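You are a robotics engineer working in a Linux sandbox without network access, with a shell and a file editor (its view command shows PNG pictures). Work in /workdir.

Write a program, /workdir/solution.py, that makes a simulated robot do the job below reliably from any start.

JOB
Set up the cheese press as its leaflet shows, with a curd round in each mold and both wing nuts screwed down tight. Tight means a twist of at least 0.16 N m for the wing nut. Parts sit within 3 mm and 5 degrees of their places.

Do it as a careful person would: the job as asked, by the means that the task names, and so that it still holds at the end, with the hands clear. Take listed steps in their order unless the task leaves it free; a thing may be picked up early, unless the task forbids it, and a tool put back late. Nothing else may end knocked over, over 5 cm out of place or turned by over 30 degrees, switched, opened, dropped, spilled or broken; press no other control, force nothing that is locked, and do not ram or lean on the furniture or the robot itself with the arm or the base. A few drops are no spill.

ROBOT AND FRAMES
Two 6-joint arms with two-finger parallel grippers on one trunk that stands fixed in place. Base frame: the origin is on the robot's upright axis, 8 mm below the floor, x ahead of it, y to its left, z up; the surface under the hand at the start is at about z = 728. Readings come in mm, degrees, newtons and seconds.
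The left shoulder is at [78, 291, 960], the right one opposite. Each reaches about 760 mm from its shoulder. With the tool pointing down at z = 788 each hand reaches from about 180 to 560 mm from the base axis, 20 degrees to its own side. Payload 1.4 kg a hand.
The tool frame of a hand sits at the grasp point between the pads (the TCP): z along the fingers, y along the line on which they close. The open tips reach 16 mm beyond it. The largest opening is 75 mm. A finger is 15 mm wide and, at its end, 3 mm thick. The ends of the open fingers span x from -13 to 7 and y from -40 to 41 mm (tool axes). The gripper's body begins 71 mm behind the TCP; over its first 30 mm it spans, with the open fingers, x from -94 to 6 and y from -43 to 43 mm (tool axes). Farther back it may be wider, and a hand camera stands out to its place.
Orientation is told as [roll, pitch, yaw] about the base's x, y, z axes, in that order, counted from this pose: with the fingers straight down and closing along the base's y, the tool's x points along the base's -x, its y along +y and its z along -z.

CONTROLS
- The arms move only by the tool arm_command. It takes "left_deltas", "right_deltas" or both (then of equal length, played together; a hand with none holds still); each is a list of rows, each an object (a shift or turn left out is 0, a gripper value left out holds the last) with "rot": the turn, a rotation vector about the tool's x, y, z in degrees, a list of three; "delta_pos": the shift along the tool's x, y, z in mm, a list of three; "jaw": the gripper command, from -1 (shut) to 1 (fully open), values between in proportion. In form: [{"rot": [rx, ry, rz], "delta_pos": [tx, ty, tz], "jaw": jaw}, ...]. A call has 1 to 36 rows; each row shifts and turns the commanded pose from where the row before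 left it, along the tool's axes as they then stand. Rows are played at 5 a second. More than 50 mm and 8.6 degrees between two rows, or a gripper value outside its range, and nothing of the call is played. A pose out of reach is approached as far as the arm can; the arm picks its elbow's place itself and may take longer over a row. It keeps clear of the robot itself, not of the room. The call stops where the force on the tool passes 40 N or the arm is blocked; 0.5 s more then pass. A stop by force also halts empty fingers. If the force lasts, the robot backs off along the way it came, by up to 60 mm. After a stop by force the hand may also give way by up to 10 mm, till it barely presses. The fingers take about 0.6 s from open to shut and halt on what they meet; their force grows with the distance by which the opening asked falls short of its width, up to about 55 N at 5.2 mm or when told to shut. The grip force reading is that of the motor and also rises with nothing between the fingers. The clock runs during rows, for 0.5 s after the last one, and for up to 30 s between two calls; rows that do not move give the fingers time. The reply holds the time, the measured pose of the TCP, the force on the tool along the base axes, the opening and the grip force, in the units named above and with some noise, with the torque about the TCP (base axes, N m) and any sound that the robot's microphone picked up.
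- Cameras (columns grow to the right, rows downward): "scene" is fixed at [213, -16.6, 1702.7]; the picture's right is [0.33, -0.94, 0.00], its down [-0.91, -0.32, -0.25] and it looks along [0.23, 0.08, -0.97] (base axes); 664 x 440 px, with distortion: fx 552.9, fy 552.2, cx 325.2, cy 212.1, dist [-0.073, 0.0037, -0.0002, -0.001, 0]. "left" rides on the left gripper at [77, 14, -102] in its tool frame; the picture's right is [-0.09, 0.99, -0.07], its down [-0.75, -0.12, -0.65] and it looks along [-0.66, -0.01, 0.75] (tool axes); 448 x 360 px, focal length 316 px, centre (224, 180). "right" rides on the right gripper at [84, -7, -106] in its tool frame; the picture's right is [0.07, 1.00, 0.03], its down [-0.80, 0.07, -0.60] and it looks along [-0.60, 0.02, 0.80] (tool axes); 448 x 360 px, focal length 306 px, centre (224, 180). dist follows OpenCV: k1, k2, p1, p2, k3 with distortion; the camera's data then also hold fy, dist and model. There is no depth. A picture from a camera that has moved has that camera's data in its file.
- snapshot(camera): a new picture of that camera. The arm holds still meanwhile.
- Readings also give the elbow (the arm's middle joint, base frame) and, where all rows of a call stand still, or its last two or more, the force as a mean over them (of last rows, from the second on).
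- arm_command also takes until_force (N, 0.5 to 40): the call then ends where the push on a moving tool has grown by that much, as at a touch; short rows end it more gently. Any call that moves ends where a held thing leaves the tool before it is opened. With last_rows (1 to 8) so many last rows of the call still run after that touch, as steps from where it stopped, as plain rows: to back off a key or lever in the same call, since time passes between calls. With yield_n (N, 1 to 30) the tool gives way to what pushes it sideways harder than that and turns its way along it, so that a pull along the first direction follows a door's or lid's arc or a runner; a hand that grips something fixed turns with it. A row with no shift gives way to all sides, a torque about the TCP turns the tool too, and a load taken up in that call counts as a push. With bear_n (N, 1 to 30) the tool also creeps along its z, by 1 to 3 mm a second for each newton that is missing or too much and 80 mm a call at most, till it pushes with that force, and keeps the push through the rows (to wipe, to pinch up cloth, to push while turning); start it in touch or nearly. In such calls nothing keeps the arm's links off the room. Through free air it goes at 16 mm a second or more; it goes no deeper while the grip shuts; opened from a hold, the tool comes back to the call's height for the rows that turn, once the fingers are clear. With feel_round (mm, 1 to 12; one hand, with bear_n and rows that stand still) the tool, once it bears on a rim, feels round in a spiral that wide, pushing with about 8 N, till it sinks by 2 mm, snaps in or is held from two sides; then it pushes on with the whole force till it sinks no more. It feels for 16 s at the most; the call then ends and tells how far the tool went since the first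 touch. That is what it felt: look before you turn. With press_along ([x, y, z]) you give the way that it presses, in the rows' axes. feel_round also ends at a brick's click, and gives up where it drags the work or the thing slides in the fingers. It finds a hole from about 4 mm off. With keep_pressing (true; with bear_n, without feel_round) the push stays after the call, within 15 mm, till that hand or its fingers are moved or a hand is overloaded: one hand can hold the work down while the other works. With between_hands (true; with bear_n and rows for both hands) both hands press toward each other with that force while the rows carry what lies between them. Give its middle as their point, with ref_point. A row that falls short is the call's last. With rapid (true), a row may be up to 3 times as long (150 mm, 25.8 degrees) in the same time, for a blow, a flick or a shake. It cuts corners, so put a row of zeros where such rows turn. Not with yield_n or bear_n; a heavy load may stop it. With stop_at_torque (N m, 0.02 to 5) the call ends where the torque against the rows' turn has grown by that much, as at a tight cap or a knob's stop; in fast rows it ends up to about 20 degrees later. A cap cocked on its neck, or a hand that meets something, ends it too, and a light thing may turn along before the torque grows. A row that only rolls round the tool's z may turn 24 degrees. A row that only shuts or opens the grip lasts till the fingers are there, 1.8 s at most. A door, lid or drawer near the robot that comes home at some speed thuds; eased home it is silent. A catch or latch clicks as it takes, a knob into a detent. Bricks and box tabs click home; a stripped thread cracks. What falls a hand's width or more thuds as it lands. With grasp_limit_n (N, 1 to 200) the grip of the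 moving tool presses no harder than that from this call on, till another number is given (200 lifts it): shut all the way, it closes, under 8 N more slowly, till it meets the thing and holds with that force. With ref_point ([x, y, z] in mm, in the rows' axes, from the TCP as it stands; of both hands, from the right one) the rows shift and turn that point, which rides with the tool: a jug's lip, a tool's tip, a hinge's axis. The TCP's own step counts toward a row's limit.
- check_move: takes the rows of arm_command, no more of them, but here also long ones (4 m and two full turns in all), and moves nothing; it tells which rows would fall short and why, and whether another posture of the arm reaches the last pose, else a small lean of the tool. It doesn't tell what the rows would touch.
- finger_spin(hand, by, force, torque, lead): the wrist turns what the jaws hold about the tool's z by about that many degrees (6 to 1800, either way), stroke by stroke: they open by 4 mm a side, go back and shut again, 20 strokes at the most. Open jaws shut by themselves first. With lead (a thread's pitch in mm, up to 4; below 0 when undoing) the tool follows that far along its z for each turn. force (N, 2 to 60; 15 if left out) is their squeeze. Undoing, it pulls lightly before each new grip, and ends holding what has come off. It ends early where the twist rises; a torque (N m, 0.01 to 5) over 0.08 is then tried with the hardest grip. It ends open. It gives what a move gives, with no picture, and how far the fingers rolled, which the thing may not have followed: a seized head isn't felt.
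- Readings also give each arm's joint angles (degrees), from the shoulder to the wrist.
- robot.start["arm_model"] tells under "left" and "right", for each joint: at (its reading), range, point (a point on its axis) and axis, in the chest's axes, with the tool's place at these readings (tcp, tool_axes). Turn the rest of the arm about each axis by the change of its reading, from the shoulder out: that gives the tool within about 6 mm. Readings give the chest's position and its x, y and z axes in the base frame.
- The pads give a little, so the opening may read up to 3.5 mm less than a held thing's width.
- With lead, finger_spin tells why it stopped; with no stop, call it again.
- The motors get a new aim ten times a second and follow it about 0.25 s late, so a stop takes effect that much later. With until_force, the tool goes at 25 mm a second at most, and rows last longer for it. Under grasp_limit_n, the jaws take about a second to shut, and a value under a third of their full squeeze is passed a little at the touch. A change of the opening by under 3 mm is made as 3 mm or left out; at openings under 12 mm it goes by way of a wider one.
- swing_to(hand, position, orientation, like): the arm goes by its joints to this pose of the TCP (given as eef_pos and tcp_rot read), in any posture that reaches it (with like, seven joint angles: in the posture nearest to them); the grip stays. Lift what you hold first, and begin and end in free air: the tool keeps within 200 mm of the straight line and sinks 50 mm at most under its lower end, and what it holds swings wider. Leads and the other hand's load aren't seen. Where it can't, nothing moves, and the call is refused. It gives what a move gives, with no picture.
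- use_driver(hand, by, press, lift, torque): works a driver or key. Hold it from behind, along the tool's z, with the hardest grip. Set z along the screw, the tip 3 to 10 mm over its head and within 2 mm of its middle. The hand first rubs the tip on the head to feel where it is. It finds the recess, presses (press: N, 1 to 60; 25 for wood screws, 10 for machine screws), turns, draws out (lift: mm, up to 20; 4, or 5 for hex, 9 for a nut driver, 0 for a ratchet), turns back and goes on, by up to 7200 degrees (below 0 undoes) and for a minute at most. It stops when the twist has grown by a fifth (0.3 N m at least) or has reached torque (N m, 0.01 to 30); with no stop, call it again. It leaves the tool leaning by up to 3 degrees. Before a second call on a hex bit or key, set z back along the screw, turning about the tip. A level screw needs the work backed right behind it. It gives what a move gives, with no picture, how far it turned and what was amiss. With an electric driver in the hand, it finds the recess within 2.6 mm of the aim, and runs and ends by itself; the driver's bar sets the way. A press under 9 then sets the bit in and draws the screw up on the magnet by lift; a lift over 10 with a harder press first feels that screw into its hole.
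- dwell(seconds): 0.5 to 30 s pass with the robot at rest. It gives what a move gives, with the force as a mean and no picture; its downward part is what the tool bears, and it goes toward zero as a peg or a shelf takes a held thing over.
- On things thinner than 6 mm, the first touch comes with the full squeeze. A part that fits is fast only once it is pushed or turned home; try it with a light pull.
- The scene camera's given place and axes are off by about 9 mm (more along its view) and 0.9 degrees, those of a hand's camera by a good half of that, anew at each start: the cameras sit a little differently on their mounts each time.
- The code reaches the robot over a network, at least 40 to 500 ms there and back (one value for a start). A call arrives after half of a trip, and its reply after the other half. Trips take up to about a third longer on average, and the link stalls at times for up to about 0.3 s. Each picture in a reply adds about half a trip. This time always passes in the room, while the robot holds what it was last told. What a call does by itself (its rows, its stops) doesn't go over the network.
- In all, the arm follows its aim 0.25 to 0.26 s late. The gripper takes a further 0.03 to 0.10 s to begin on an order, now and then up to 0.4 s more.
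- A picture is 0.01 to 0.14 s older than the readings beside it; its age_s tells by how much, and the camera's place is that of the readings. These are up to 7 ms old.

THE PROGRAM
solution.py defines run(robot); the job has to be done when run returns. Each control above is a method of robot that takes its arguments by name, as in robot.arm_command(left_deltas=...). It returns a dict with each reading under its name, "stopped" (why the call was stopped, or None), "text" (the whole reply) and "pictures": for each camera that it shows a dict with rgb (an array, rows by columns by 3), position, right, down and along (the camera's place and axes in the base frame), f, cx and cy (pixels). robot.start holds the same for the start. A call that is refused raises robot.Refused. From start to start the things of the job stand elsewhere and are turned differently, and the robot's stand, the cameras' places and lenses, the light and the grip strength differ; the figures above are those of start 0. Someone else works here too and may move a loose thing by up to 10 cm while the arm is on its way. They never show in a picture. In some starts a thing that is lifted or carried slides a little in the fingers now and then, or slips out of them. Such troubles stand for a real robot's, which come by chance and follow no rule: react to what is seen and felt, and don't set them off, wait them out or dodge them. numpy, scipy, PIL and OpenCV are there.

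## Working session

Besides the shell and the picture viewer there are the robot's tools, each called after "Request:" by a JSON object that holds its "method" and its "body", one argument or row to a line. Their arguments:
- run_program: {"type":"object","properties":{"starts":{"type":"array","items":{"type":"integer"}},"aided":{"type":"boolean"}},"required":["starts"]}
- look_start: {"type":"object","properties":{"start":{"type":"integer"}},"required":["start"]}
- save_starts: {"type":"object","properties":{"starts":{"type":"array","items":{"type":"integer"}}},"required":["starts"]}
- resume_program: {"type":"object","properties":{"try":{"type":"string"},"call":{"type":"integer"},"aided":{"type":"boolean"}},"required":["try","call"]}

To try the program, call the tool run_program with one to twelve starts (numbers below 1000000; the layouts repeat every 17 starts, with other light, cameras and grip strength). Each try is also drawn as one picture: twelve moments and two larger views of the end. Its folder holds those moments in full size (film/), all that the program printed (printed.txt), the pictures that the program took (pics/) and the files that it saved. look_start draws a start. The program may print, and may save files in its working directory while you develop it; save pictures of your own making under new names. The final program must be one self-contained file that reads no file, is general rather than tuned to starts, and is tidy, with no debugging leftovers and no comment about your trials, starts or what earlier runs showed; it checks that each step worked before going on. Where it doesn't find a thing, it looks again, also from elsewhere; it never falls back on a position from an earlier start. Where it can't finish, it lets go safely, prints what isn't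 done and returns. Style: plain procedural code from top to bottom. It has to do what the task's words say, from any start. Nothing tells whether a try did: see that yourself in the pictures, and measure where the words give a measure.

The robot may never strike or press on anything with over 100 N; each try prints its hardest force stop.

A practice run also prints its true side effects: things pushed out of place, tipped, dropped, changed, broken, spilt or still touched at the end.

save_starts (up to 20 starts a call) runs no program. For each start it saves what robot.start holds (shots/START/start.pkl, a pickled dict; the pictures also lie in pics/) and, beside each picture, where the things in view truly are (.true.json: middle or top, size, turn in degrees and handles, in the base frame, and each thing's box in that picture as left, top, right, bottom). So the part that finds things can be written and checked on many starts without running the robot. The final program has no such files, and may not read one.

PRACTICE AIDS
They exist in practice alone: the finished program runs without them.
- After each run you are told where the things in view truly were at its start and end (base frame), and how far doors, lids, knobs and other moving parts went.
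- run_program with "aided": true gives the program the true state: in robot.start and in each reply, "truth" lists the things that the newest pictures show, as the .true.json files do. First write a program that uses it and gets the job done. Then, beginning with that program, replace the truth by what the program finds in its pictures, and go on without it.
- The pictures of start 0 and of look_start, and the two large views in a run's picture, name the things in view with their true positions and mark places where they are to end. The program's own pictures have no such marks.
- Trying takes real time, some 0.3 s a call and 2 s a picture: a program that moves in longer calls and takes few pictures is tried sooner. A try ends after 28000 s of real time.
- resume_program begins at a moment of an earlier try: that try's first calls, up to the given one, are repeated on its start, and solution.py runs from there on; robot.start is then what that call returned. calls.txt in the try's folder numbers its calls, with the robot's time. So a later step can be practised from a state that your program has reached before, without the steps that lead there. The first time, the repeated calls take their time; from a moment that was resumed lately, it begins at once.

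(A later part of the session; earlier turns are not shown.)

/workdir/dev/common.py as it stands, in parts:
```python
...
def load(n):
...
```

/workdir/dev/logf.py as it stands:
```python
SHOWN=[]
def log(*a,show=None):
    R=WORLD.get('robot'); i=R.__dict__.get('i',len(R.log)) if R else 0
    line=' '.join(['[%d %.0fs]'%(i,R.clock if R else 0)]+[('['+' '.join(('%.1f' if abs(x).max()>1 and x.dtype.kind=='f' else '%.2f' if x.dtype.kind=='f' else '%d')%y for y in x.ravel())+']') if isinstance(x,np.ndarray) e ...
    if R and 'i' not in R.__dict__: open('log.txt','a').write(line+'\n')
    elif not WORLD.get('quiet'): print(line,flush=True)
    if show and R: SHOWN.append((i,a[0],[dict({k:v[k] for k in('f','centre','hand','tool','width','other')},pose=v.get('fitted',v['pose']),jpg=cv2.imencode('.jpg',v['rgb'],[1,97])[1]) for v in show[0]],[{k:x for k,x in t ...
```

```bash
cd /workdir; cat src/p9*
```

```text
# ---------------------------------------------------------------- the job, and getting over mishaps

def succeeds(action, *arguments):
    """Runs an action. Gives whether it went through."""
    try:
        action(*arguments)
        return True
    except Exception as mishap:
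        print(f'Mishap: {mishap}.')
        log('MISHAP', mishap)
        return False


def put_away(hand):
    """Lifts the held thing clear of the press and puts it on the board, or back where it has just been taken from.

    A nut that is down on its rod may have caught the thread, so it is left there.
    """
    arm, thing = ARMS[hand], ARMS[hand]['held']
    arm['firm'] = False
    check_grip(hand)
    if WORLD['base'] and (abs(in_press(middle(thing))[:2]) < [110, 50]).all():
        rise = STACK[thing['kind']][2] + 20 - in_press(thing['pose'][:3, 3])[2]
        if thing['kind'] == 'nut' and 15 < rise < 30:
            slide(hand, shifted(arm['tool'], (rise - 23) * Z), 4, free=False)
            return
        slide(hand, shifted(arm['tool'], max(rise, 0) * Z), 8)
    if thing['kind'] != 'base' and norm((thing['pose'] - thing['source'])[:3, 3]) > 70:
        succeeds(lambda: put_aside(hand, free_spots(thing, WORLD['things'][0], HANDS)))
    if arm['held']:
        put_down(hand, thing['source'], thing['source'])


def withdraw(hand):
    """Opens the fingers where they are and backs away."""
    arm = ARMS[hand]
    relax(hand)
    arm.update(held=None, load=0, ahead=[], sag=np.zeros(6))
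    set_jaws(hand, max(arm['width'] + 14, 45))
    if clearance(hand, arm['posture'][None], arm['width'], lying_about())[0] < 20:
        slide(hand, shifted(arm['tool'], 30 * way_out(arm['tool'])))


def clear_hands():
    for hand in sorted(HANDS, key=lambda hand: bool(ARMS[hand]['held'])):
        if ARMS[hand]['held']:
            succeeds(put_away, hand)
        succeeds(withdraw, hand)
        succeeds(park, hand)
        succeeds(set_jaws, hand, OPENING)


def look_round():
    """Pictures of the whole work place, from other places than before."""
    views = []
    for hand in HANDS:
        for posture in SURVEY * MIRROR[hand] + WORLD['chance'].uniform(-6, 6, SURVEY.shape):
            if room(hand, posture) > 0 and clearance(hand, posture[None], OPENING, lying_about())[0] > 20:
                travel(hand, posture, rest=3)
                views.append(look(hand))
        park(hand)
    align(views)
    return views


def find_press(views):
    """Moves the base, and all that rides on it, to where it shows best in a wide circle round its last place."""
    base, near = WORLD['base'], best_views(views, middle(WORLD['base']), 10)
    trials = [dict(base), *guesses('base', RESTS['base'], PLAN[norm(PLAN - middle(base)[:2], axis=-1) < 180], near)]
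    for trial in trials:
        trial['pose'] = trial['pose'] @ frame(rotation=turn(Z * 180 * (abs(spin_on_press(trial['pose'])) > 90)))
        riders = [dict(part, pose=trial['pose'] @ inv(base['pose']) @ part['pose']) for part in press()[1:]]
        refit(trial, freedom(6, 2, 0.5, 4), near, 1, riders, 0.45)
    best = max(trials, key=lambda trial: trial['score'] + 0.03 * (trial is trials[0]))
    log('review', *[('%.2f' % trial['score'], (trial['pose'] - base['pose'])[:3, 3].round().tolist()) for trial in trials])
    move, base['score'] = best['pose'] @ inv(base['pose']), best['score']
    for part in press():
        part['pose'] = move @ part['pose']


def review_press(views):
    """Finds the press again and checks its newest parts, and the place into which one may have dropped unseen.

    Gives the parts that show near their places, not in them.
    """
    base = WORLD['base']
    before = base['pose']
    find_press(views)
    if len(press()) == 1 and (base['score'] < 0.4 or norm(base['pose'] - before) > 25):
        WORLD['base'] = None
        return []
    close = []
    for hand in HANDS:
        close += watch(hand, on_press(0, 100)[:3, 3], 2)
        park(hand)
    if WORLD['unsure'] in undone()[:1] and not part_at(WORLD['unsure']):
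        kind, x = WORLD['unsure']
        WORLD['things'].append(dict(new_thing(kind, on_press(x, 0)), rides=base, place=(kind, x)))
    parts = press()[1:]
    for side in (1, -1):
        for place in reversed(PLACES):
            part = part_at(place)
            if side * place[1] >= 0 and part:
                if part.get('tight') or sits(part, place, close, 1) or (place[0] == 'mold' and part['score'] > FOUND):
                    break
    return [part for part in parts
            if 'rides' not in part and part['score'] > FOUND and coloured_right(part, close, 1.3) > 0.3]


def recover():
    clear_hands()
    views = look_round()
    strays = review_press(views) if WORLD['base'] else []
    take_stock(views)
    for stray in strays:
        alike = [thing for thing in WORLD['things'] if thing['kind'] == stray['kind']]
        if sum('rides' in thing or thing['worth'] > FOUND for thing in alike) < COUNTS[stray['kind']]:
            WORLD['things'].append(stray)


def first_look(aside):
    """Calibrates the arms, and finds the board and the parts."""
    WORLD.update(level=np.eye(4), scale=1.0, doubt=0.03)
    for arm in ARMS.values():
        arm.update(calibration=CALIBRATION, cast=np.zeros(3))
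    views = survey(aside)
    calibrate(views)
    for view in views:
        prepare_view(view)
    find_board(views)
    take_stock(views)
    for hand in HANDS:
        set_jaws(hand, OPENING)
    if len(WORLD['things']) < sum(COUNTS.values()):
        take_stock(views + look_round())


def undone():
    return [place for place in PLACES if not part_at(place) or not part_at(place).get('tight', place[0] != 'nut')]


def next_step():
    place = undone()[0]
    if not WORLD['base']:
        bases = [thing for thing in WORLD['things'] if thing['kind'] == 'base']
        if not bases:
            raise RuntimeError('the base is not to be seen')
        place_base(bases[0])
    elif part_at(place):
        screw_down(part_at(place), place[1])
    else:
        set_up(place)


def work():
    """Takes the steps in their order; after a mishap it clears the hands and looks at everything anew."""
    mishaps = 0
    for _ in range(3 * len(PLACES)):
        if not succeeds(next_step):
            mishaps += 1
            succeeds(recover)
        if not undone() or mishaps == 10:
            return


def run(robot):
    begin(robot)
    if any(succeeds(first_look, aside) for aside in (0, 6, -6)):
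        work()
        clear_hands()
    for kind, x in undone():
        print('Not done: the', ('right ', '', 'left ')[int(np.sign(x)) + 1] + kind)
    if not undone():
        print('The press is set up and both wing nuts are tight.')
```

```bash
cd /workdir; cat src/p7*
```

```text
# ---------------------------------------------------------------- looking, taking and putting down

SQUEEZE = {'curd': 3, 'mold': 15, 'spring': 20, 'follower': 30, 'washer': 30, 'nut': 30}
WEIGHT = {'base': 5.35, 'bar': 0.75, 'pan': 0.5, 'curd': 0.6}
TIPPING = {'curd': 24, 'mold': 24, 'follower': 24, 'spring': 16, 'washer': 24, 'nut': 16}
# The worth of a grip that will do, and of one that is hardly to be used.
FAIR, POOR = -14, -24
SLACK = (14, 9)
LIFT = [frame(), frame(35 * Z)]
RAKED = 80


def park(hand):
    if abs(ARMS[hand]['posture'] - PARKED[hand]).max() > 5:
        travel(hand, PARKED[hand], rest=0)


def vantage(hand, place, distances, slopes, appeal):
    """Brings the hand's camera to look at a place; appeal rates the directions of view."""
    options = np.array(list(itertools.product(distances, slopes, range(-130, 131, 10), (-25, 0, 25))))
    cameras = np.array([frame(place, turn(Z * bearing) @ turn(Y * (slope - 90)) @ DOWN @ turn(Z * (roll + 90)))
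                        @ frame(-far * Z, turn(X * -8)) for far, slope, bearing, roll in options])
    postures = posture_for(hand, cameras @ inv(mount(hand)))
    good = room(hand, postures) > 1
    options, eyes, postures = options[good], cameras[good, :3, 3], postures[good]
    gaps = clearance(hand, postures, ARMS[hand]['width'], lying_about()) if good.any() else np.zeros(1)
    if gaps.max() < 5:
        raise RuntimeError(f'the {hand} camera cannot look there')
    worth = appeal(unit(place - eyes)) - 30 * np.exp(-gaps / 8) - options[:, 0] / 100 - abs(options[:, 3]) / 80
    balls, radii = arm_balls(OTHER[hand], ARMS[OTHER[hand]]['posture'], ARMS[OTHER[hand]]['width'], False)
    beyond = np.maximum((balls - place) @ unit(eyes - place).T, 30)
    aside = norm(balls[:, None] - place - beyond[..., None] * unit(eyes - place), axis=-1) - radii[:, None]
    worth += np.clip(aside.min(0), -10, 15) / 8 - 6 * screened(place - 30 * X, eyes)
    for thing in lying_about():
        if distance(thing, place[None])[0] > 12:
            worth -= 2 * hides(thing, np.tile(place, (len(eyes), 1)), eyes)
    goals = []
    for _ in range(4):
        goals.append(postures[worth.argmax()])
        worth -= 10 * (abs(postures - goals[-1]).max(1) < 30)
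    travel(hand, *goals, rest=3)


def stretch(hand, thing):
    return norm((middle(thing) - shoulder(hand))[:2])


def take_stock(views):
    """Finds all parts that aren't known to be on the press: the base, then those that show plainly, then the rest."""
    bare = bare_ground(views)
    area = (off_board(PLAN) < 110) & (bare < 0.8)
    known = press()
    rounds = itertools.product(((1, 0.42), (1, 0.31), (1.3, 0.31), (1.8, 0.31)), COUNTS)
    for (leeway, least), kind in sorted(rounds, key=lambda entry: entry[1] != 'base'):
        wanted = COUNTS[kind] - sum(thing['kind'] == kind for thing in known)
        if wanted:
            known += [thing for thing in detect(kind, views, area, known, leeway)[:wanted] if thing['worth'] > least]
        if kind == 'base' and known and WORLD['doubt'] > 0.01:
            WORLD.update(scale=known[0]['size'][0], doubt=1e-5)
    WORLD['things'] = sorted(known, key=lambda thing: list(COUNTS).index(thing['kind']))
    map_clutter(bare)


def find_again(hand, thing):
    """Looks from four sides for a thing that isn't where it was, with the other hand if it is far off for this one."""
    place, views, sights = middle(thing), [], [X]
    place[2], thing['studied'] = support(place) + 10, True
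    if stretch(hand, thing) > stretch(OTHER[hand], thing) + 100:
        hand = OTHER[hand]
    park(OTHER[hand])
    for _ in range(4):
        vantage(hand, place, (290, 340), (45, 60, 75), lambda sight: 4 * cdist(sight, sights).min(1))
        views.append(look(hand))
        sights = [unit(place - view['pose'][:3, 3]) for view in views]
    align(views)
    area = (norm(PLAN - place[:2], axis=-1) < 130) & (off_board(PLAN) < 120) & (bare_ground(views) < 0.7)
    found = detect(thing['kind'], views, area, lying_about(thing), 1.5)
    log('found', *[(middle(one), '%.0f %.2f' % (tilt(one['pose']), one['worth'])) for one in found[:2]], show=(views, found[:1] or [thing]))
    if not found or found[0]['worth'] < (SEEN if norm((middle(found[0]) - place)[:2]) < 25 else FOUND):
        raise RuntimeError(f'a {thing["kind"]} is not where it was')
    thing.update(found[0])


def still_there(hand, thing, least):
    """Takes a picture of a loose thing and, if it shows about where it should, corrects its pose."""
    view, trial, others = look(hand), dict(thing), lying_about(thing)
    refit(trial, freedom(4, 1, 2, 4, blur(thing)), [view], 0.3, others, 0.45)
    if trial['shown'][0] < 10:
        return True
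    earlier = [dict(old, pose=shifted(old['pose'], middle(trial) - middle(thing))) for old in thing['views'][-6:]]
    refit(trial, freedom(2, 2, 6, 8, blur(thing)), [*earlier, view], [2] * len(earlier) + [0.3], others, 0.4, NEAR)
    toppled = dict(trial)
    refit(toppled, freedom(2, 1, 14, 14), [view], 0.3, others, 0.55)
    if toppled['scores'][0] > trial['scores'][-1] + 0.12 and toppled['score'] > 0.42:
        trial, earlier = toppled, []
    log('still', thing['kind'], middle(trial) - middle(thing), trial['scores'], trial['shown'][-1], '%.3f' % (trial['size'][0] / WORLD['scale']), show=([view], [trial]))
    if trial['scores'][-1] < least:
        return False
    thing.update(trial, views=[*earlier, view])
    return True


def rate_picking(thing, things):
    """For each hand and grip: the tool's pose and how well the thing can be picked up so from among the things."""
    strain = np.array([[max(stretch(hand, thing) - 580, 0) / 12] for hand in HANDS])
    for awkward in (0, 1):
        thing['awkward'] = awkward
        tools, worth = zip(*[rate_grips(hand, thing, [thing['pose']], (), SLACK[awkward], things) for hand in HANDS])
        worth = worth - grips(thing)[2] - (strain - strain.min())
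        if worth.max() > POOR:
            break
    return np.array(tools), worth


def best_of(worth):
    return np.unravel_index(worth.argmax(), worth.shape)


def arrive(hand, tool, within):
    """Slides to a pose, and corrects while the tool rests too far from it."""
    for _ in range(3):
        stopped = slide(hand, tool)
        if stopped or norm(tool[:3, 3] - ARMS[hand]['tool'][:3, 3]) < within:
            return stopped
    return None


def blur(thing):
    """By what share blurred edges may make a thing look smaller or larger."""
    return 0.25 / SHAPES[thing['kind']]['reach']


def nut_by_faces(hand):
    return ARMS[hand]['held']['kind'] == 'nut' and abs(ARMS[hand]['hold'][1, 2]) > 0.6


def grip_freedom(hand):
    """How a held thing may differ from where it is thought to be: by sliding along the pads, and in depth.

    A nut that is held by its faces may also be cocked, by a wing that meets a finger.
    """
    tool, thing = ARMS[hand]['tool'], ARMS[hand]['held']
    turns = np.vstack([tool[:3, :3].T * [[2], [5], [3]], thing['pose'][:3, 2] * 7 * (thing['kind'] == 'base')])
    moves = np.vstack([np.c_[tool[:3, :3].T * [[2.5], [1], [1.5]], np.zeros((3, 6))],
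                       np.c_[np.radians(cross(turns, middle(thing) - tool[:3, 3])), turns, np.zeros((4, 3))],
                       np.r_[(thing['pose'] - tool @ mount(hand))[:3, 3], 0, 0, 0, 1, 1, 1] * blur(thing)])
    cocked = 14 * nut_by_faces(hand)
    return moves.T @ moves + freedom(0, 0, cocked, cocked, blur(thing))


def refit(thing, spread, views, slack, others, enough, reaches=WIDE):
    """Fits a thing from its last pose and, while that scores too little, from poses round about."""
    chance, best, pivot = WORLD['chance'], dict(merit=-1), middle(thing)
    axis = thing['pose'][:3, 2] * is_round(thing['kind'])
    for number in range(20):
        shift, rotation, grow = chance.multivariate_normal(np.zeros(9), spread * number / 5).reshape(3, 3)
        move = frame(pivot + shift, turn(rotation - axis * (axis @ rotation))) @ frame(-pivot)
        trial = dict(thing, pose=move @ thing['pose'], size=thing['size'] * (1 + grow))
        fit([trial], [spread], views, reaches, slack, [other for other in others if other is not thing])
        change = np.r_[middle(trial) - pivot, turn_of(trial['pose'][:3, :3] @ thing['pose'][:3, :3].T)]
        trial['merit'] = trial['score'] - min(change @ inv(spread[:6, :6]) @ change / 200, 0.1)
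        if trial['merit'] > best['merit'] + 0.03:
            best = trial
        if best['merit'] > enough:
            break
    thing.update(best)


def watch(hand, place, count, sights=()):
    """Pictures of a place from the hand's camera, from directions that differ from each other."""
    views, sights = [], [-Z, *sights]
    for _ in range(count):
        vantage(hand, place, (280, 330, 390), (20, 30, 45, 60, 75), lambda sight: 4 * cdist(sight, sights).min(1))
        views.append(look(hand))
        sights.append(unit(place - views[-1]['pose'][:3, 3]))
    return views


def close_on(hand, thing, width):
    """Shuts the fingers; the thing is held if they stop at its width."""
    arm = ARMS[hand]
    set_jaws(hand, 0, SQUEEZE.get(thing['kind'], 200))
    log('closed', thing['kind'], arm['width'], width)
    give = 12 if thing['kind'] == 'curd' else 2.6 if width == WING_SPAN * WORLD['scale'] else 5
    if not max(width - give, 0.5) < arm['width'] < width + 4:
        return False
    arm.update(held=thing, hold=inv(arm['tool']) @ thing['pose'], grip_width=arm['width'], slid=0, firm=True,
               load=WEIGHT.get(thing['kind'], 0) * WORLD['scale'] ** 3)
    return True


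def check_width(hand):
    arm = ARMS[hand]
    if arm['width'] < max(arm['grip_width'] - 5, 0.4 * arm['grip_width']):
        kind = arm['held']['kind']
        arm.update(held=None, load=0)
        raise RuntimeError(f'the {kind} slipped out of the fingers')


def fit_in_fingers(hand, views, slack, others):
    """Fits the held thing where it was in the fingers or, if that scores little, where it may have slid to."""
    thing, closing, trials = ARMS[hand]['held'], ARMS[hand]['tool'][:3, 1], []
    for sunk in np.linspace(0, 0 if nut_by_faces(hand) else 20, 5):
        trials.append(dict(thing, pose=shifted(thing['pose'], sunk * (closing * closing[2] - Z))))
        refit(trials[-1], grip_freedom(hand), views, slack, others, 0.55)
        trials[-1]['merit'] -= 0.08 * (sunk > 0)
        if trials[0]['merit'] > 0.55:
            break
    thing.update(max(trials, key=lambda trial: trial['merit']))


def keep_grip(hand, view):
    """Notes how the thing sits in the fingers. One that has slid far is no longer held safely."""
    arm = ARMS[hand]
    before, arm['hold'] = arm['hold'], mount(hand) @ inv(view['fitted']) @ arm['held']['pose']
    arm['slid'] = arm['slid'] + (arm['hold'] @ inv(before))[:3, 3]
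    if arm['firm'] and norm(arm['slid']) > 8:
        arm['firm'] = False
        raise RuntimeError(f'the {arm["held"]["kind"]} slid in the fingers')


def check_grip(hand, views=()):
    """Measures how the thing sits in the fingers, in a new picture, which it gives, and in other views."""
    check_width(hand)
    views = [look(hand), *views]
    arm, thing, before = ARMS[hand], ARMS[hand]['held'], ARMS[hand]['held']['pose']  # dev
    fit_in_fingers(hand, views, [0.1] + [1.5] * (len(views) - 1), lying_about())
    log('grip', thing['kind'], (thing['pose'] - before)[:3, 3] @ arm['tool'][:3, :3], turn_of(thing['pose'][:3, :3] @ before[:3, :3].T) @ arm['tool'][:3, :3], thing['scores'], thing['shown'], show=(views, [thing]))
    keep_grip(hand, views[0])
    return views[0]


def fits_in(hand, thing, grip):
    """Whether the way in to a grip is still free, now that the thing's pose is better known."""
    tool, opening = thing['pose'] @ grip, ARMS[hand]['opening']
    postures = posture_for(hand, np.array([within_reach(hand, shifted(tool, back * way_out(tool)))
                                           for back in (0, 15, 30, 45)]))
    points, radii = arm_balls(hand, postures, opening, False)
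    return (clearance(hand, postures[:1], opening, [], False)[0] > -11
            and all((distance(other, points) - radii).min() > -6 for other in lying_about(thing)))


def reach_for(hand, thing, tool, width, least):
    """Goes to a grip under the eye of the hand's camera and shuts the fingers. Gives whether they hold the thing.

    A thing that scores less than least on the way there counts as moved.
    """
    arm, grip, back = ARMS[hand], inv(thing['pose']) @ tool, way_out(tool)
    arm['opening'] = min(max(width + 24, 55), OPENING)
    travel(hand, posture_for(hand, shifted(tool, 45 * back)), rest=3)
    arm['opening'] = min(width + SLACK[thing['awkward']], OPENING)
    if still_there(hand, thing, least) and fits_in(hand, thing, grip):
        slide(hand, shifted(thing['pose'] @ grip, 16 * back))
        if still_there(hand, thing, least) and fits_in(hand, thing, grip):
            arrive(hand, thing['pose'] @ grip, 2)
            log('at', (inv(thing['pose'] @ grip) @ arm['tool'])[:3, 3], show=(thing['views'][-1:], [thing]))
            if norm((thing['pose'] @ grip - arm['tool'])[:3, 3]) < 9 and close_on(hand, thing, width):
                arm['hold'][1, 3] -= point(arm['hold'] @ grip, 10 * Z)[1]
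                return True
            set_jaws(hand, width + 14)
        slide(hand, shifted(tool, 45 * back))
    arm['opening'] = OPENING
    return False


def wing_grip():
    place, depth, rotation, _, _ = HANDLES['nut'][0]
    return grip_on(np.array(place) * WORLD['scale'], depth, rotation)


def meeting_postures(giver, turns, spare):
    """Both arms' postures at and short of a nut so turned, wherever they reach it, with the taker's grip.

    Easy postures come first, and places from which a falling nut would land softly on the open board.
    """
    taker, arm, options = OTHER[giver], ARMS[giver], []
    heights = WORLD['board']['pose'][2, 3] + [100, 150, 200, 270]
    for grip in symmetries(arm['held']) @ wing_grip():
        for place in itertools.product(range(280, 521, 60), SIDE[taker] * np.arange(-120, 181, 60), heights):
            giving, taking = (posture_for(hand, (frame(place) @ turns @ tool)[:, None] @ [frame(), frame(-45 * Z)])
                              for hand, tool in ((giver, inv(arm['hold'])), (taker, grip)))
            good = np.minimum(room(giver, giving), room(taker, taking)).min(1) > spare
            under = at_height(np.array([place]), heights[0] - 90)
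            gap = min(70, *[distance(thing, under)[0] for thing in lying_about()])
            risk = place[2] / 2 + 2 * max(off_board(under)[0], -90) - 1.5 * gap
            options += [(risk + norm([a - HOME, b - HOME]), a, b, grip) for a, b in zip(giving[good], taking[good])]
    return [option[1:] for option in sorted(options, key=lambda option: option[0])]


def meeting(giver):
    """A posture in which a hand offers its nut to the other one, and that one's grip on it."""
    taker, arm = OTHER[giver], ARMS[giver]
    for step, leans, spare in ((30, (20, 45, 70), 10), (15, range(10, 101, 15), 5)):
        turns = [frame(rotation=turn(Z * bearing) @ turn(Y * lean) @ turn(Z * spin))
                 for bearing in range(0, 360, step) for lean in leans for spin in range(0, 360, step)]
        for giving, taking, grip in meeting_postures(giver, np.array(turns), spare):
            arm['ahead'] = [giving[0]]
            gaps = np.r_[clearance(giver, giving, 50, lying_about()), clearance(taker, taking, 60, lying_about())]
            arm['ahead'] = []
            if (gaps > [25, 25, 4, 20]).all():
                log('meeting', tool_at(giver, giving[0])[:3, 3], tool_at(giver, giving[0])[:3, 2], tool_at(taker, taking[0])[:3, 2], gaps, spare)
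                return giving[0], grip
    raise RuntimeError('the hands find no place to meet')


def hand_over(giver):
    """Passes a nut that was picked up on its side to the other hand, which takes it by the wing tips."""
    taker, arm = OTHER[giver], ARMS[giver]
    nut, (posture, grip) = arm['held'], meeting(giver)
    travel(giver, posture, rest=3)
    for _ in range(3):
        nut['views'] = [check_grip(giver)]
        arm['held'] = None
        try:
            taken = reach_for(taker, nut, nut['pose'] @ grip, WING_SPAN * WORLD['scale'], 0.15)
        finally:
            arm['held'] = None if ARMS[taker]['held'] else nut
        if taken:
            set_jaws(giver, arm['width'] + 12)
            slide(giver, arm['tool'] @ frame(-45 * Z))
            set_jaws(giver, OPENING)
            check_grip(taker, [look(giver)])
            park(giver)
            return taker
    raise RuntimeError('the hands could not pass the nut')


def to_pass_on(thing):
    """Which grips hold a nut by its faces, so that it has to be passed to the other hand."""
    return grips(thing)[1] == OVER_HUB * WORLD['scale']


def better_raked(thing, worth):
    """Whether a thing is small, and so far off that its best grip, of that worth, is not to be trusted."""
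    far, size = min(stretch(hand, thing) for hand in HANDS), SHAPES[thing['kind']]['reach']
    return thing.get('raked', 0) < 3 and (far > 450 and size < 50 if worth == -np.inf else far > 630 and size < 28)


def rake(thing):
    """Draws a thing toward the nearer shoulder under the shut fingers. Gives whether there was a way to."""
    before = middle(thing)
    hand = nearer_hand(before)
    away = unit((before - shoulder(hand)) * [1, 1, 0])
    place = at_height(before, ground(before - 6 * away) + 3)
    past = away * ((carry(sized(thing), SHAPES[thing['kind']]['skin']) - place) @ (away + Z) + 4).max()
    options = np.array(list(itertools.product((0.4, 0.6, 0.8, 1), range(20, 58, 3), (-90, 0, 90))))
    tools = np.array([grip_on(place + share * past, 15, turn(Z * heading(away)) @ turn(Y * -pitch) @ turn(Z * roll))
                      for share, pitch, roll in options])
    stages = [move @ shifted(tools, -pull * away) for move in LIFT for pull in (0, RAKED)]
    worth = rate_tools(hand, stages, 0, lying_about(thing)) + options @ [10, -0.1, 0]
    log('rake', thing['kind'], place, hand, options[worth.argmax()], '%.1f' % worth.max(), norm(past))
    if worth.max() == -np.inf:
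        return False
    tool, thing['raked'] = tools[worth.argmax()], thing.get('raked', 0) + 1
    park(OTHER[hand])
    ARMS[hand]['opening'] = 45
    travel(hand, posture_for(hand, LIFT[1] @ tool), rest=3)
    if still_there(hand, thing, SEEN):
        set_jaws(hand, 0, 15)
        for pull, rise in ((0, -2), (RAKED, -2), (RAKED - 8, 35)):
            slide(hand, shifted(tool, middle(thing) - before - pull * away + rise * Z), 5, free=False)
            log('raking', (ARMS[hand]['tool'] - tool)[:3, 3], ARMS[hand]['force'])
        thing['pose'] = shifted(thing['pose'], -0.8 * RAKED * away)
    ARMS[hand]['opening'] = OPENING
    find_again(hand, thing)
    return True


def take(thing, tools, worth):
    """Picks a thing up with the best of the rated grips. Gives the hand that has it, or else looks for it anew.

    A thing that is out of easy reach is first looked at from all sides, and drawn nearer if it is far off.
    """
    side, number = best_of(worth)
    hand, tool = HANDS[side], tools[side, number]
    log('take', thing['kind'], middle(thing), 'tilt %.0f' % tilt(thing['pose']), hand, number, '%.1f' % worth.max(), tool[:3, 2], 'AWKWARD' * thing['awkward'])
    far_off = better_raked(thing, worth.max())
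    if (far_off or worth.max() == -np.inf) and 'studied' not in thing:
        with contextlib.suppress(RuntimeError):
            find_again(nearer_hand(middle(thing)), thing)
        return None
    if far_off and rake(thing):
        return None
    if worth.max() == -np.inf:
        raise RuntimeError(f'no hand gets at a {thing["kind"]}')
    park(OTHER[hand])
    ARMS[hand]['tried'].append(tool)
    if not reach_for(hand, thing, tool, grips(thing)[1][number], np.clip(0.72 * thing['score'], 0.3, 0.45)):
        find_again(hand, thing)
        return None
    thing['source'] = thing['pose']
    slide(hand, shifted(ARMS[hand]['tool'], 16 * unit(Z + thing['awkward'] * 3 * way_out(tool))), 6, rest=0)
    slide(hand, shifted(tool, 45 * way_out(tool)))
    check_grip(hand)
    ARMS[hand]['tried'].pop()
    return hand_over(hand) if to_pass_on(thing)[number] else hand


def best_goal(hand, goals, moves):
    """Of the goals and their likes, the one that suits the way in which the thing is held; None if none does."""
    arm = ARMS[hand]
    copies = (np.array(goals)[:, None] @ symmetries(arm['held'])).reshape(-1, 4, 4)
    worth = rate_tools(hand, [move @ copies @ inv(arm['hold']) for move in moves], arm['width'] + 9, lying_about())
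    log('goal', hand, '%.1f' % worth.max(), copies[worth.argmax()][:3, 3])
    return copies[worth.argmax()] if worth.max() > -np.inf else None


def relax(hand):
    """Takes the strain off the arm, so that it neither presses nor jumps when the fingers open."""
    send(hand, subdivide(hand, [ARMS[hand]['command'], ARMS[hand]['angles']], 15))


def let_go(hand, rise):
    arm = ARMS[hand]
    relax(hand)
    arm['held'].update(views=[], squash=np.eye(4), size=np.full(3, WORLD['scale']))
    arm.update(held=None, load=0, sag=np.zeros(6))
    set_jaws(hand, arm['width'] + 10 + 5 * (arm['width'] > 30))
    slide(hand, shifted(arm['tool'], rise * Z), 20)
    arm['ahead'] = []


def put_down(hand, goal, settled):
    """Carries the held thing to a pose on the board and leaves it to settle into a second one."""
    arm, thing = ARMS[hand], ARMS[hand]['held']
    travel(hand, posture_for(hand, within_reach(hand, shifted(goal, 35 * Z) @ inv(arm['hold']))))
    check_grip(hand, watch(OTHER[hand], thing['pose'][:3, 3], thing['kind'] == 'base'))
    slide(hand, shifted(goal, 30 * Z) @ inv(arm['hold']), 6, rest=0)
    arrive(hand, shifted(goal, 8 * Z) @ inv(arm['hold']), 4)
    left = np.inf
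    for depth in (2, 7, 12, 17):
        slide(hand, shifted(goal, -depth * Z) @ inv(arm['hold']), 4, free=False)
        log('down', (thing['pose'] - goal)[:3, 3], arm['force'])
        before, left = left, (thing['pose'] - goal)[2, 3]
        if left < 2.5 or before - 0.5 < left < 7.5:
            break
    if left > 7.5:
        raise RuntimeError(f'the {thing["kind"]} does not come down')
    let_go(hand, 35)
    set_jaws(hand, OPENING)
    thing.update(pose=settled, views=[look(hand), look(OTHER[hand])])
    refit(thing, freedom(4, 1, 1, 5), thing['views'], 1, lying_about(), 0.5)
    log('moved', thing['kind'], (thing['pose'] - settled)[:3, 3], turn_of(thing['pose'][:3, :3] @ settled[:3, :3].T), thing['scores'], thing['shown'], show=(thing['views'], [thing]))
    if thing['score'] < (SEEN if thing['kind'] == 'nut' else FOUND):
        find_again(hand, thing)


def footprint(thing, poses):
    skin = SHAPES[thing['kind']]['skin']
    return carry(poses, skin[skin[:, 2] < (25 if thing['kind'] == 'nut' else 3)][::2] * thing['size'] + 4 * Z)


def spots_on_board(spins, step):
    cells = PLAN[::step, ::step].reshape(-1, 2)
    cells = cells[(off_board(cells) < -20) & (cells[:, 0] > 235)]
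    return np.array([frame(place, turn(Z * spin)) for spin in spins for place in at_height(cells, ground(cells))])


def free_spots(thing, base, takers):
    """Poses on the board in which a thing has room, and their worth: away from the base, near one of the takers."""
    poses = spots_on_board(range(0, RESTS[thing['kind']][0][1], 15), 4)
    feet = footprint(thing, poses)
    gaps = np.where(off_board(feet).max(1) < 40, on_map('to_clutter', feet).min(1) - 15, 0)
    for other in [base, *lying_about(thing)]:
        under = carry(inv(poses), middle(other)[None])[:, 0] * [1, 1, 0] + 2 * Z
        gaps = np.min([gaps, distance(other, feet).min(1), distance(dict(thing, pose=np.eye(4)), under)], 0)
    if gaps.max() <= 5:
        raise RuntimeError(f'there is no room for the {thing["kind"]}')
    poses, gaps = poses[gaps > 5], gaps[gaps > 5]
    places = poses[:, :3, 3]
    far = cdist(places[:, :2], [shoulder(hand)[:2] for hand in takers]).min(1)
    worth = (-20 * np.exp(-gaps / 15) - np.maximum(far - 420, 0) / 10 - norm(places - middle(thing), axis=1) / 150
             - np.maximum(290 - places[:, 0], 0) * SHAPES[thing['kind']]['reach'] / 200
             - np.maximum(110 - distance(base, places), 0) / 7 - np.maximum(off_board(places) + 40, 0) / 6)
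    order = np.argsort(-worth)
    chosen = np.r_[order[:40], np.random.default_rng(0).permutation(order[40:])[:6000 // len(symmetries(thing))]]
    return poses[chosen], worth[chosen] - worth.max()


def ways_to_rest(thing, closing):
    """How a thing can be left on a spot: a handicap, the poses to let go in, and those that it settles into.

    One that is held by its faces is laid on its side; any other is stood up, a little tipped if need be.
    """
    kind, upright = thing['kind'], symmetries(thing)
    if abs(closing[2]) > 0.7:
        lying = np.vstack([resting(kind, turn(Z * spin) @ rotation, 0 * Z)['pose'] @ upright
                           for rotation, _ in RESTS[kind][1:3] for spin in range(0, 360, 90)])
        return [(0, lying, lying)]
    skin, most, ways = SHAPES[kind]['skin'] * thing['size'], TIPPING.get(kind, 0), []
    for angle in sorted(range(-most, most + 1, 8), key=abs):
        tipped = upright @ frame(rotation=turn(closing * angle))
        feet = skin[carry(tipped, skin)[..., 2].argmin(1), None]
        ways.append((abs(angle) / 3, shifted(tipped, carry(upright - tipped, feet)[:, 0]), upright))
    return ways


def best_spot(hand, thing, grip, width, spots):
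    """The best of the free spots for a thing that is held so: its worth, the pose to let go in, the settled one."""
    best = -np.inf, None, None
    for handicap, *poses in ways_to_rest(thing, grip[:3, 1]):
        if best[0] > -handicap - 3:
            break
        goals, settled = (spots[0][:, None] @ pose for pose in poses)
        tools = goals.reshape(-1, 4, 4) @ grip
        worth = rate_tools(hand, [move @ tools for move in LIFT], width + 9, lying_about(thing))
        worth = worth.reshape(goals.shape[:2]) + spots[1][:, None] - handicap
        if worth.max() > best[0]:
            best = worth.max(), goals[best_of(worth)], settled[best_of(worth)]
    return best


def rate_moving(thing, picking, spots):
    """For the most promising hands and grips: how well the thing can be taken to one of the free spots so."""
    (holds, widths, _), passed = grips(thing), to_pass_on(thing)
    worth, left = np.full(picking.shape, -np.inf), picking.copy()
    for _ in range(30):
        side, number = best_of(left)
        if left.max() <= worth.max() + 3:
            break
        if passed[number]:
            putting = best_spot(HANDS[1 - side], thing, wing_grip(), WING_SPAN, spots)[0]
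        else:
            putting = best_spot(HANDS[side], thing, holds[number], widths[number], spots)[0]
        worth[side, number] = left.max() + putting
        left[side, number] = -np.inf
    return worth


def put_aside(hand, spots):
    arm = ARMS[hand]
    worth, goal, settled = best_spot(hand, arm['held'], inv(arm['hold']), arm['width'], spots)
    if worth == -np.inf:
        raise RuntimeError(f'there is no way to put the {arm["held"]["kind"]} down')
    log('spots', arm['held']['kind'], hand, '%.0f' % worth, goal[:2, 3], 'tipped %.0f' % norm(turn_of(goal[:3, :3] @ settled[:3, :3].T)))
    put_down(hand, goal, settled)


def move_aside(thing, base):
    for _ in range(7):
        tools, picking = rate_picking(thing, lying_about())
        spots = free_spots(thing, base, HANDS)
        hand = take(thing, tools, rate_moving(thing, picking, spots))
        if hand:
            return put_aside(hand, spots)
    raise RuntimeError(f'a {thing["kind"]} could not be picked up')


def fetch(thing, goals, moves, enough):
    """Gets a thing into a hand that can bring it to one of the goals. Gives that hand and goal.

    Where no grip that is good enough suits both places, the thing is first stood on a better spot.
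    A nut is held true enough only if it is taken standing, from straight above, by its wing tips.
    """
    for _ in range(9):
        tools, picking = rate_picking(thing, lying_about())
        _, widths, handicaps = grips(thing)
        nut, lying = thing['kind'] == 'nut', abs(thing['pose'][2, 2]) < 0.7
        true = (widths == WING_SPAN * WORLD['scale']) & (handicaps <= 1) if nut else True
        putting = np.array([rate_grips(hand, thing, goals, moves, 8, lying_about(thing), wanted & true)[1]
                            for hand, wanted in zip(HANDS, np.isfinite(picking) | (handicaps < 2))])
        takers = np.array(HANDS)[(putting - handicaps).max(1) >= (putting - handicaps).max() - 3]
        worth, spots = np.where(nut and tilt(thing['pose']) > 8, -np.inf, picking + putting), None
        log('direct', '%.1f' % worth.max())
        if worth.max() < enough:
            free = free_spots(thing, WORLD['things'][0], takers)
            detour = rate_moving(thing, picking, free)
            if detour.max() > worth.max() + (-12 if lying else 2):
                worth, spots = detour, free
        hand = take(thing, tools, worth)
        goal = best_goal(hand, goals, moves) if hand and not spots else None
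        if goal is not None:
            return hand, goal
        if hand:
            put_aside(hand, spots or free_spots(thing, WORLD['things'][0], takers))
            enough -= 8 * bool(spots)
    raise RuntimeError(f'a {thing["kind"]} could not be picked up')
```

```bash
cd /workdir/dev; cat t98.py; cat mg2.py; ls keep cache | head -30; ls ../runs | tail -8; cat ../runs/052_start232/printed.txt 2>/dev/null
```

```text
from lib import *
import warnings; warnings.simplefilter('ignore')
def setup(r):
    class Rb: start=pickle.load(open(f'/workdir/shots/{r}/start.pkl','rb'))
    global D,LAST
    D=pickle.load(open(f'/workdir/dev/keep/{r}.pkl','rb')); WORLD.clear(); ARMS.clear()
    begin(Rb); del WORLD['robot']; WORLD.update(scale=1.,doubt=.03); LAST={h:HOME*MIRROR[h] for h in HANDS}
    for a in ARMS.values(): a['cast']=np.zeros(3)
def view(n,width=75.,other=None):
    name,p,j=D[n]; h=name.split('_')[1]; p=dict(p,rgb=cv2.imdecode(j,1)[...,::-1].copy())
    q=inverse(h,camera_pose(p)@inv(ARMS[h]['mount'])); way=np.tanh((q-LAST[h])/1.); LAST[h]=q
    if other is None: ARMS[OTHER[h]]['tool']=forward(OTHER[h],PARKED[OTHER[h]])
    else: ARMS[OTHER[h]].update(tool=other['tool'],width=other['width'])
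    return make_view(h,p,q,way,width)
if __name__=='__main__':
  for r in sys.argv[1:]:
    setup(r); V=[view(n) for n in range(1,25)]; calibrate(V)
    for v in V: prepare_view(v)
    find_board(V); take_stock(V)
    print(r,'scale %.3f'%WORLD['scale'],'level',turn_of(WORLD['level'][:3,:3]),'board',WORLD['board']['pose'][:3,3],WORLD['board']['size'],WORLD['board']['score'])
    for h in HANDS: print(h,ARMS[h]['calibration'],V[0 if h=='left' else -1]['f'])
    print(' '.join(t['kind'][:3]+str(middle(t).round().astype(int))+'%d'%(100*t['worth']) for t in WORLD['things']),tilt(WORLD['things'][0]['pose']))
    for t in WORLD['things']: t['views']=[]
    pickle.dump((ARMS,WORLD),open(f'cache/u{r}.pkl','wb'))
import sys,cv2,numpy as np,pickle
D=pickle.load(open(f'/workdir/dev/keep/{sys.argv[1]}.pkl','rb')); ims=[]
for n in sys.argv[2:]:
    name,_,j=D[int(n)]; im=cv2.imdecode(j,1); im=cv2.resize(im,(280,225),interpolation=cv2.INTER_AREA); im=(255*(im/255.)**0.75).astype(np.uint8)
    cv2.putText(im,n+' '+name,(5,16),0,0.5,(0,255,0),1); ims.append(im)
while len(ims)%6: ims.append(ims[0]*0)
cv2.imwrite('/workdir/dev/v.png',np.vstack([np.hstack(ims[i:i+6]) for i in range(0,len(ims),6)]))
cache:
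102.pkl
103.pkl
104.pkl
105.pkl
106.pkl
107.pkl
108.pkl
109.pkl
110.pkl
111.pkl
112.pkl
113.pkl
b102.pkl
b103.pkl
b104.pkl
b105.pkl
b106.pkl
b107.pkl
b108.pkl
b109.pkl
b110.pkl
b111.pkl
b112.pkl
b113.pkl
d102.pkl
d103.pkl
d104.pkl
d105.pkl
d106.pkl
051_start247
051_start264
052_start232
052_start233
052_start234
052_start235
052_start236
052_start237
Mishap: the base does not stand on its spot.
Mishap: the pan does not go into its place.
Mishap: a washer is not where it was.
Mishap: no hand gets at a washer.
Mishap: no hand gets at a washer.
Mishap: no hand gets at a washer.
Mishap: a spring is not where it was.
Mishap: no hand gets at a washer.
Mishap: a spring is not where it was.
Mishap: no hand gets at a washer.
Not done: the right spring
Not done: the right washer
Not done: the left nut
Not done: the right nut
```

```bash
cd /workdir/dev; python mg2.py 478 479 480 481 482 483 484 485 486 487 488 489 490 491 492 493 494 495 496 497 498 499 520 521; grep -n "" ../runs/052_start232/calls.txt | wc -l; head -5 ../runs/052_start232/calls.txt
```

```text
2068
1 1.9 s arm_command
2 3.8 s arm_command
3 5.6 s arm_command
4 5.8 s snapshot
5 9.2 s arm_commandTraceback (most recent call last):
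  File "/workdir/dev/mg2.py", line 2, in <module>
    D=pickle.load(open(f'/workdir/dev/keep/{sys.argv[1]}.pkl','rb')); ims=[]
                  ~~~~^^^^^^^^^^^^^^^^^^^^^^^^^^^^^^^^^^^^^^^^^^^^^
FileNotFoundError: [Errno 2] No such file or directory: '/workdir/dev/keep/478.pkl'
```

View /workdir/dev/v.png

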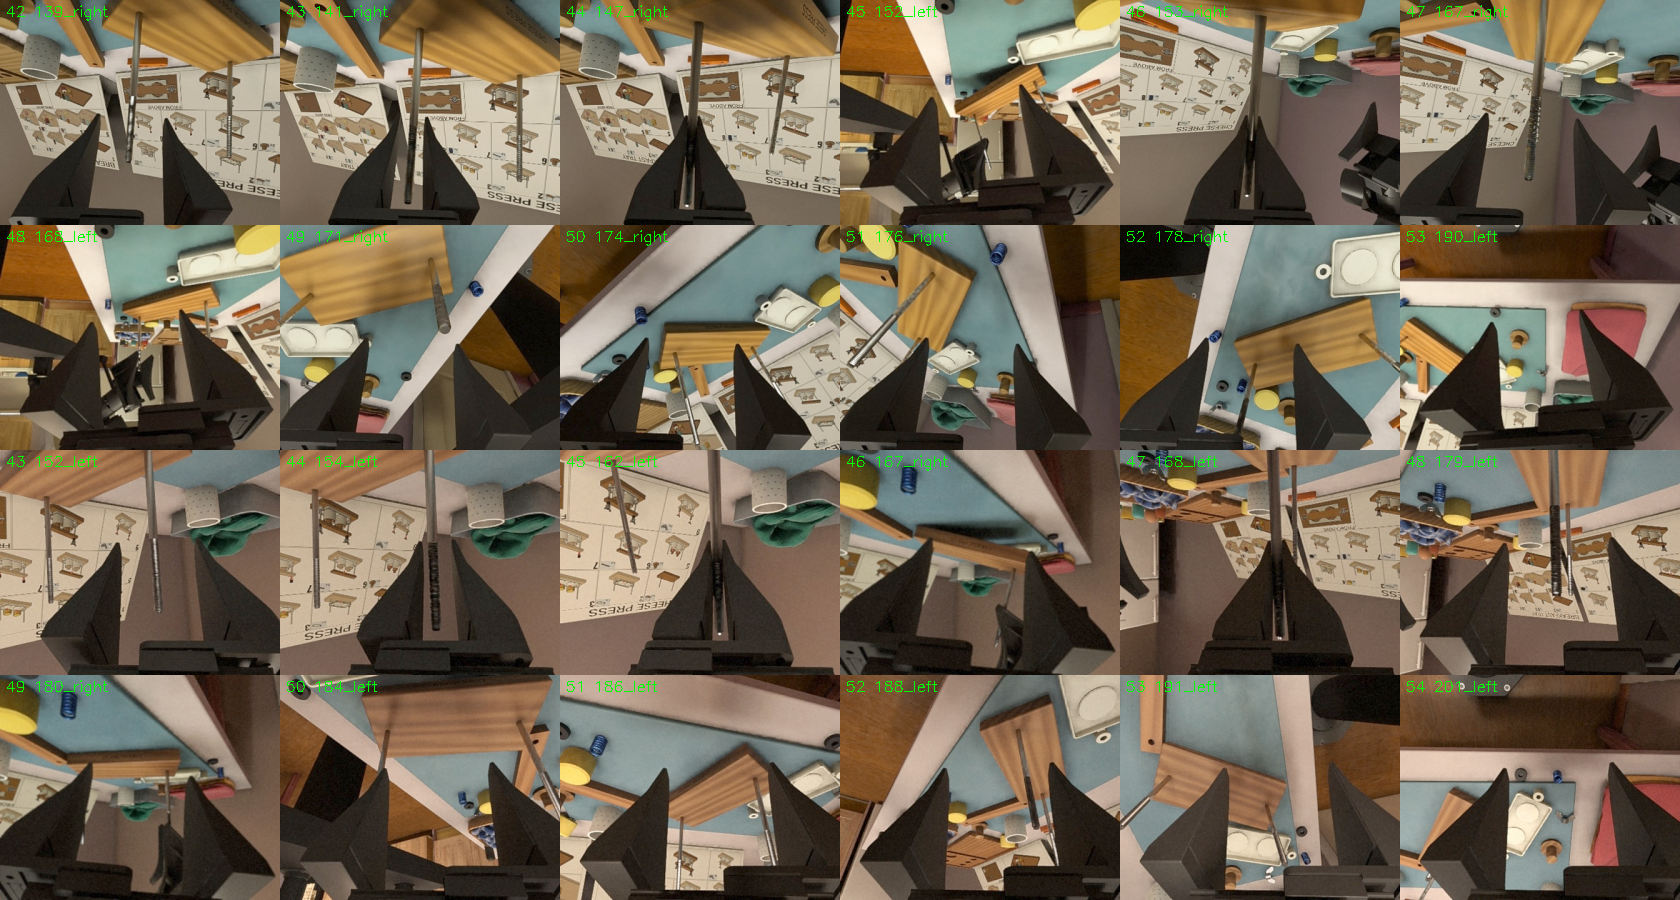

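```bash
cd /workdir/dev; python mg2.py 232 478 479 480 481 482 483 484 485 486 487 488 489 490 491 492 493 494 495 496 497 498 499 520 521
```

```text
(no output)
```

View /workdir/dev/v.png

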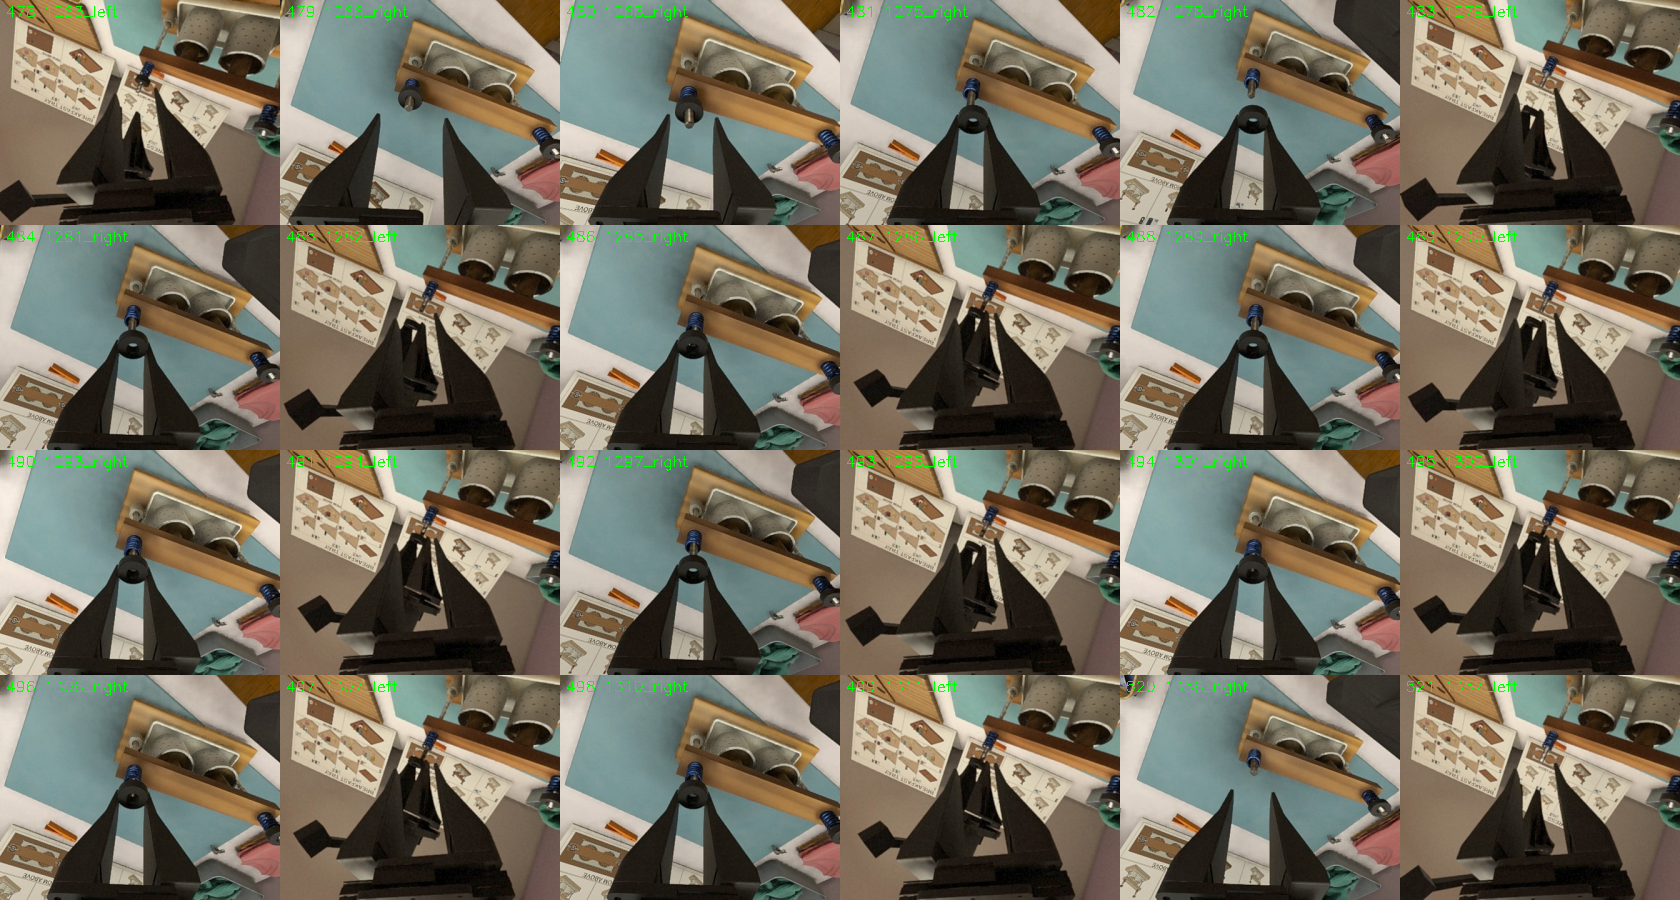

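```bash
cd /workdir/dev; python mg2.py 232 456 457 458 459 460 461 462 463 464 465 466 467 468 469 470 471 472 473 474 475 476 477 478 479; python - <<'E'
import pickle,numpy as np,json,glob
np.set_printoptions(precision=3,suppress=True)
from lib import *
A,W=pickle.load(open('cache/u232.pkl','rb'))
print(W['scale'],A['left']['calibration'],A['right']['calibration'])
for f in glob.glob('/workdir/shots/232/pics/*scene*.true.json'):
    T=json.load(open(f)); 
    for t in (T if isinstance(T,list) else T['things']): print({k:v for k,v in t.items() if k in('name','middle','size')})
E
cat lib.py | head -30
```

```text
1.0249726414499416 [-0.14 -0.25  0.27  1.69 -1.97 -0.93  8.93 -1.15  1.19  0.   -0.11 -0.01  0.    0.05  0.03  0.29  0.73 -0.    0.    0.07  0.06  0.1   0.11 -0.    0.13  1.8  -0.72] [ 0.36 -0.38  0.64  2.6  -0.91 -0.24  1.27  0.3  -4.5   0.39 -0.28 -0.04  0.    0.05  0.03  0.27  0.46 -0.    0.    0.07  0.06  0.13  0.08 -0.   -0.13 -1.8   0.72]
{'name': 'press base', 'size': [219.0, 103.0, 178.0]}
{'name': 'drip pan', 'size': [195.0, 78.0, 22.0]}
{'name': 'pressure bar', 'size': [209.0, 32.0, 18.0]}
{'name': 'curd round', 'size': [48.0, 48.0, 38.0]}
{'name': 'cheese mold', 'size': [58.0, 58.0, 60.0]}
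{'name': 'wooden follower', 'size': [49.0, 49.0, 42.0]}
{'name': 'blue spring', 'size': [18.0, 18.0, 26.0]}
{'name': 'thick washer', 'size': [25.0, 25.0, 9.0]}
{'name': 'curd round', 'size': [48.0, 48.0, 38.0]}
{'name': 'cheese mold', 'size': [58.0, 58.0, 60.0]}
{'name': 'wooden follower', 'size': [49.0, 49.0, 42.0]}
{'name': 'blue spring', 'size': [18.0, 18.0, 26.0]}
{'name': 'thick washer', 'size': [25.0, 25.0, 9.0]}
{'name': 'wing nut', 'size': [42.0, 17.0, 21.0]}
{'name': 'wing nut', 'size': [42.0, 17.0, 21.0]}
{'name': 'napkin'}
import glob,os,pickle,time,sys
os.environ.setdefault('OPENBLAS_NUM_THREADS','1')
for _f in sorted(glob.glob('/workdir/src/p*.py')): exec(compile(open(_f).read(),_f,'exec'))
np.set_printoptions(precision=2,suppress=True,linewidth=200)
WORLD['level']=np.eye(4)
def oldlog(run,n):
    L=[e for e in pickle.load(open(f'/workdir/runs/{run}_start{n}/log.pkl','rb')) if e['h']!='scene']
    s=pickle.load(open(f'/workdir/shots/{n}/start.pkl','rb'))
    for h in HANDS: ARMS[h]=dict(calibration=CALIBRATION.copy(),mount=inv(forward(h,read_angles(s,h)))@camera_pose(s['pictures'][h]))
    V=[]
    for e in L:
        q=read_angles(e['r'],e['h']); v=make_view(e['h'],e['pic'],q,np.tanh((e['q']-q)/.2),e['r'][e['h']+'_grip_width']); v['tag']=e.get('tag','cal'); v['e']=e; V.append(v)
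    return V
def grid(ims,cols,name='/workdir/dev/v.png',gamma=.8):
    ims=list(ims)
    while len(ims)%cols: ims.append(ims[0]*0)
    im=np.vstack([np.hstack(ims[i:i+cols]) for i in range(0,len(ims),cols)])
    cv2.imwrite(name,(255*(np.clip(im,0,255)/255.)**gamma).astype(np.uint8)[...,::-1])
NAMES={'press base':'base','drip pan':'pan','pressure bar':'bar','curd round':'curd','cheese mold':'mold','wooden follower':'follower','blue spring':'spring','thick washer':'washer','wing nut':'nut'}
def overlay(v,things,size=300,pad=1.15,others=(),c=None,r=None,dots=True):
    c=middle(things[0]) if c is None else c; px,d=project(v,c); r=(r or SHAPES[things[0]['kind']]['reach']*pad)*v['f']/d; k=size/2/r
    M=np.array([[k,0,size/2-k*px[0]],[0,k,size/2-k*px[1]]]); im=cv2.warpAffine(v['rgb'],M,(size,size),flags=cv2.INTER_CUBIC)
    for t in things if dots else []:
        n,l,w=visible_edges(t,[v],[*things,*others])
        for p in project(v,carry(sized(t),l))[0]*k+M[:,2]: cv2.circle(im,(int(p[0]*16),int(p[1]*16)),12,(255,0,0),-1,cv2.LINE_AA,4)
    return im
def seen(t,V,n):
    c=middle(t); sk=carry(sized(t),SHAPES[t['kind']]['skin'])
    return sorted(V,key=lambda v:-sample(v['free'],project(v,sk[None])[0]).mean()**3/norm(v['pose'][:3,3]-c))[:n]
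class End(BaseException): pass
```

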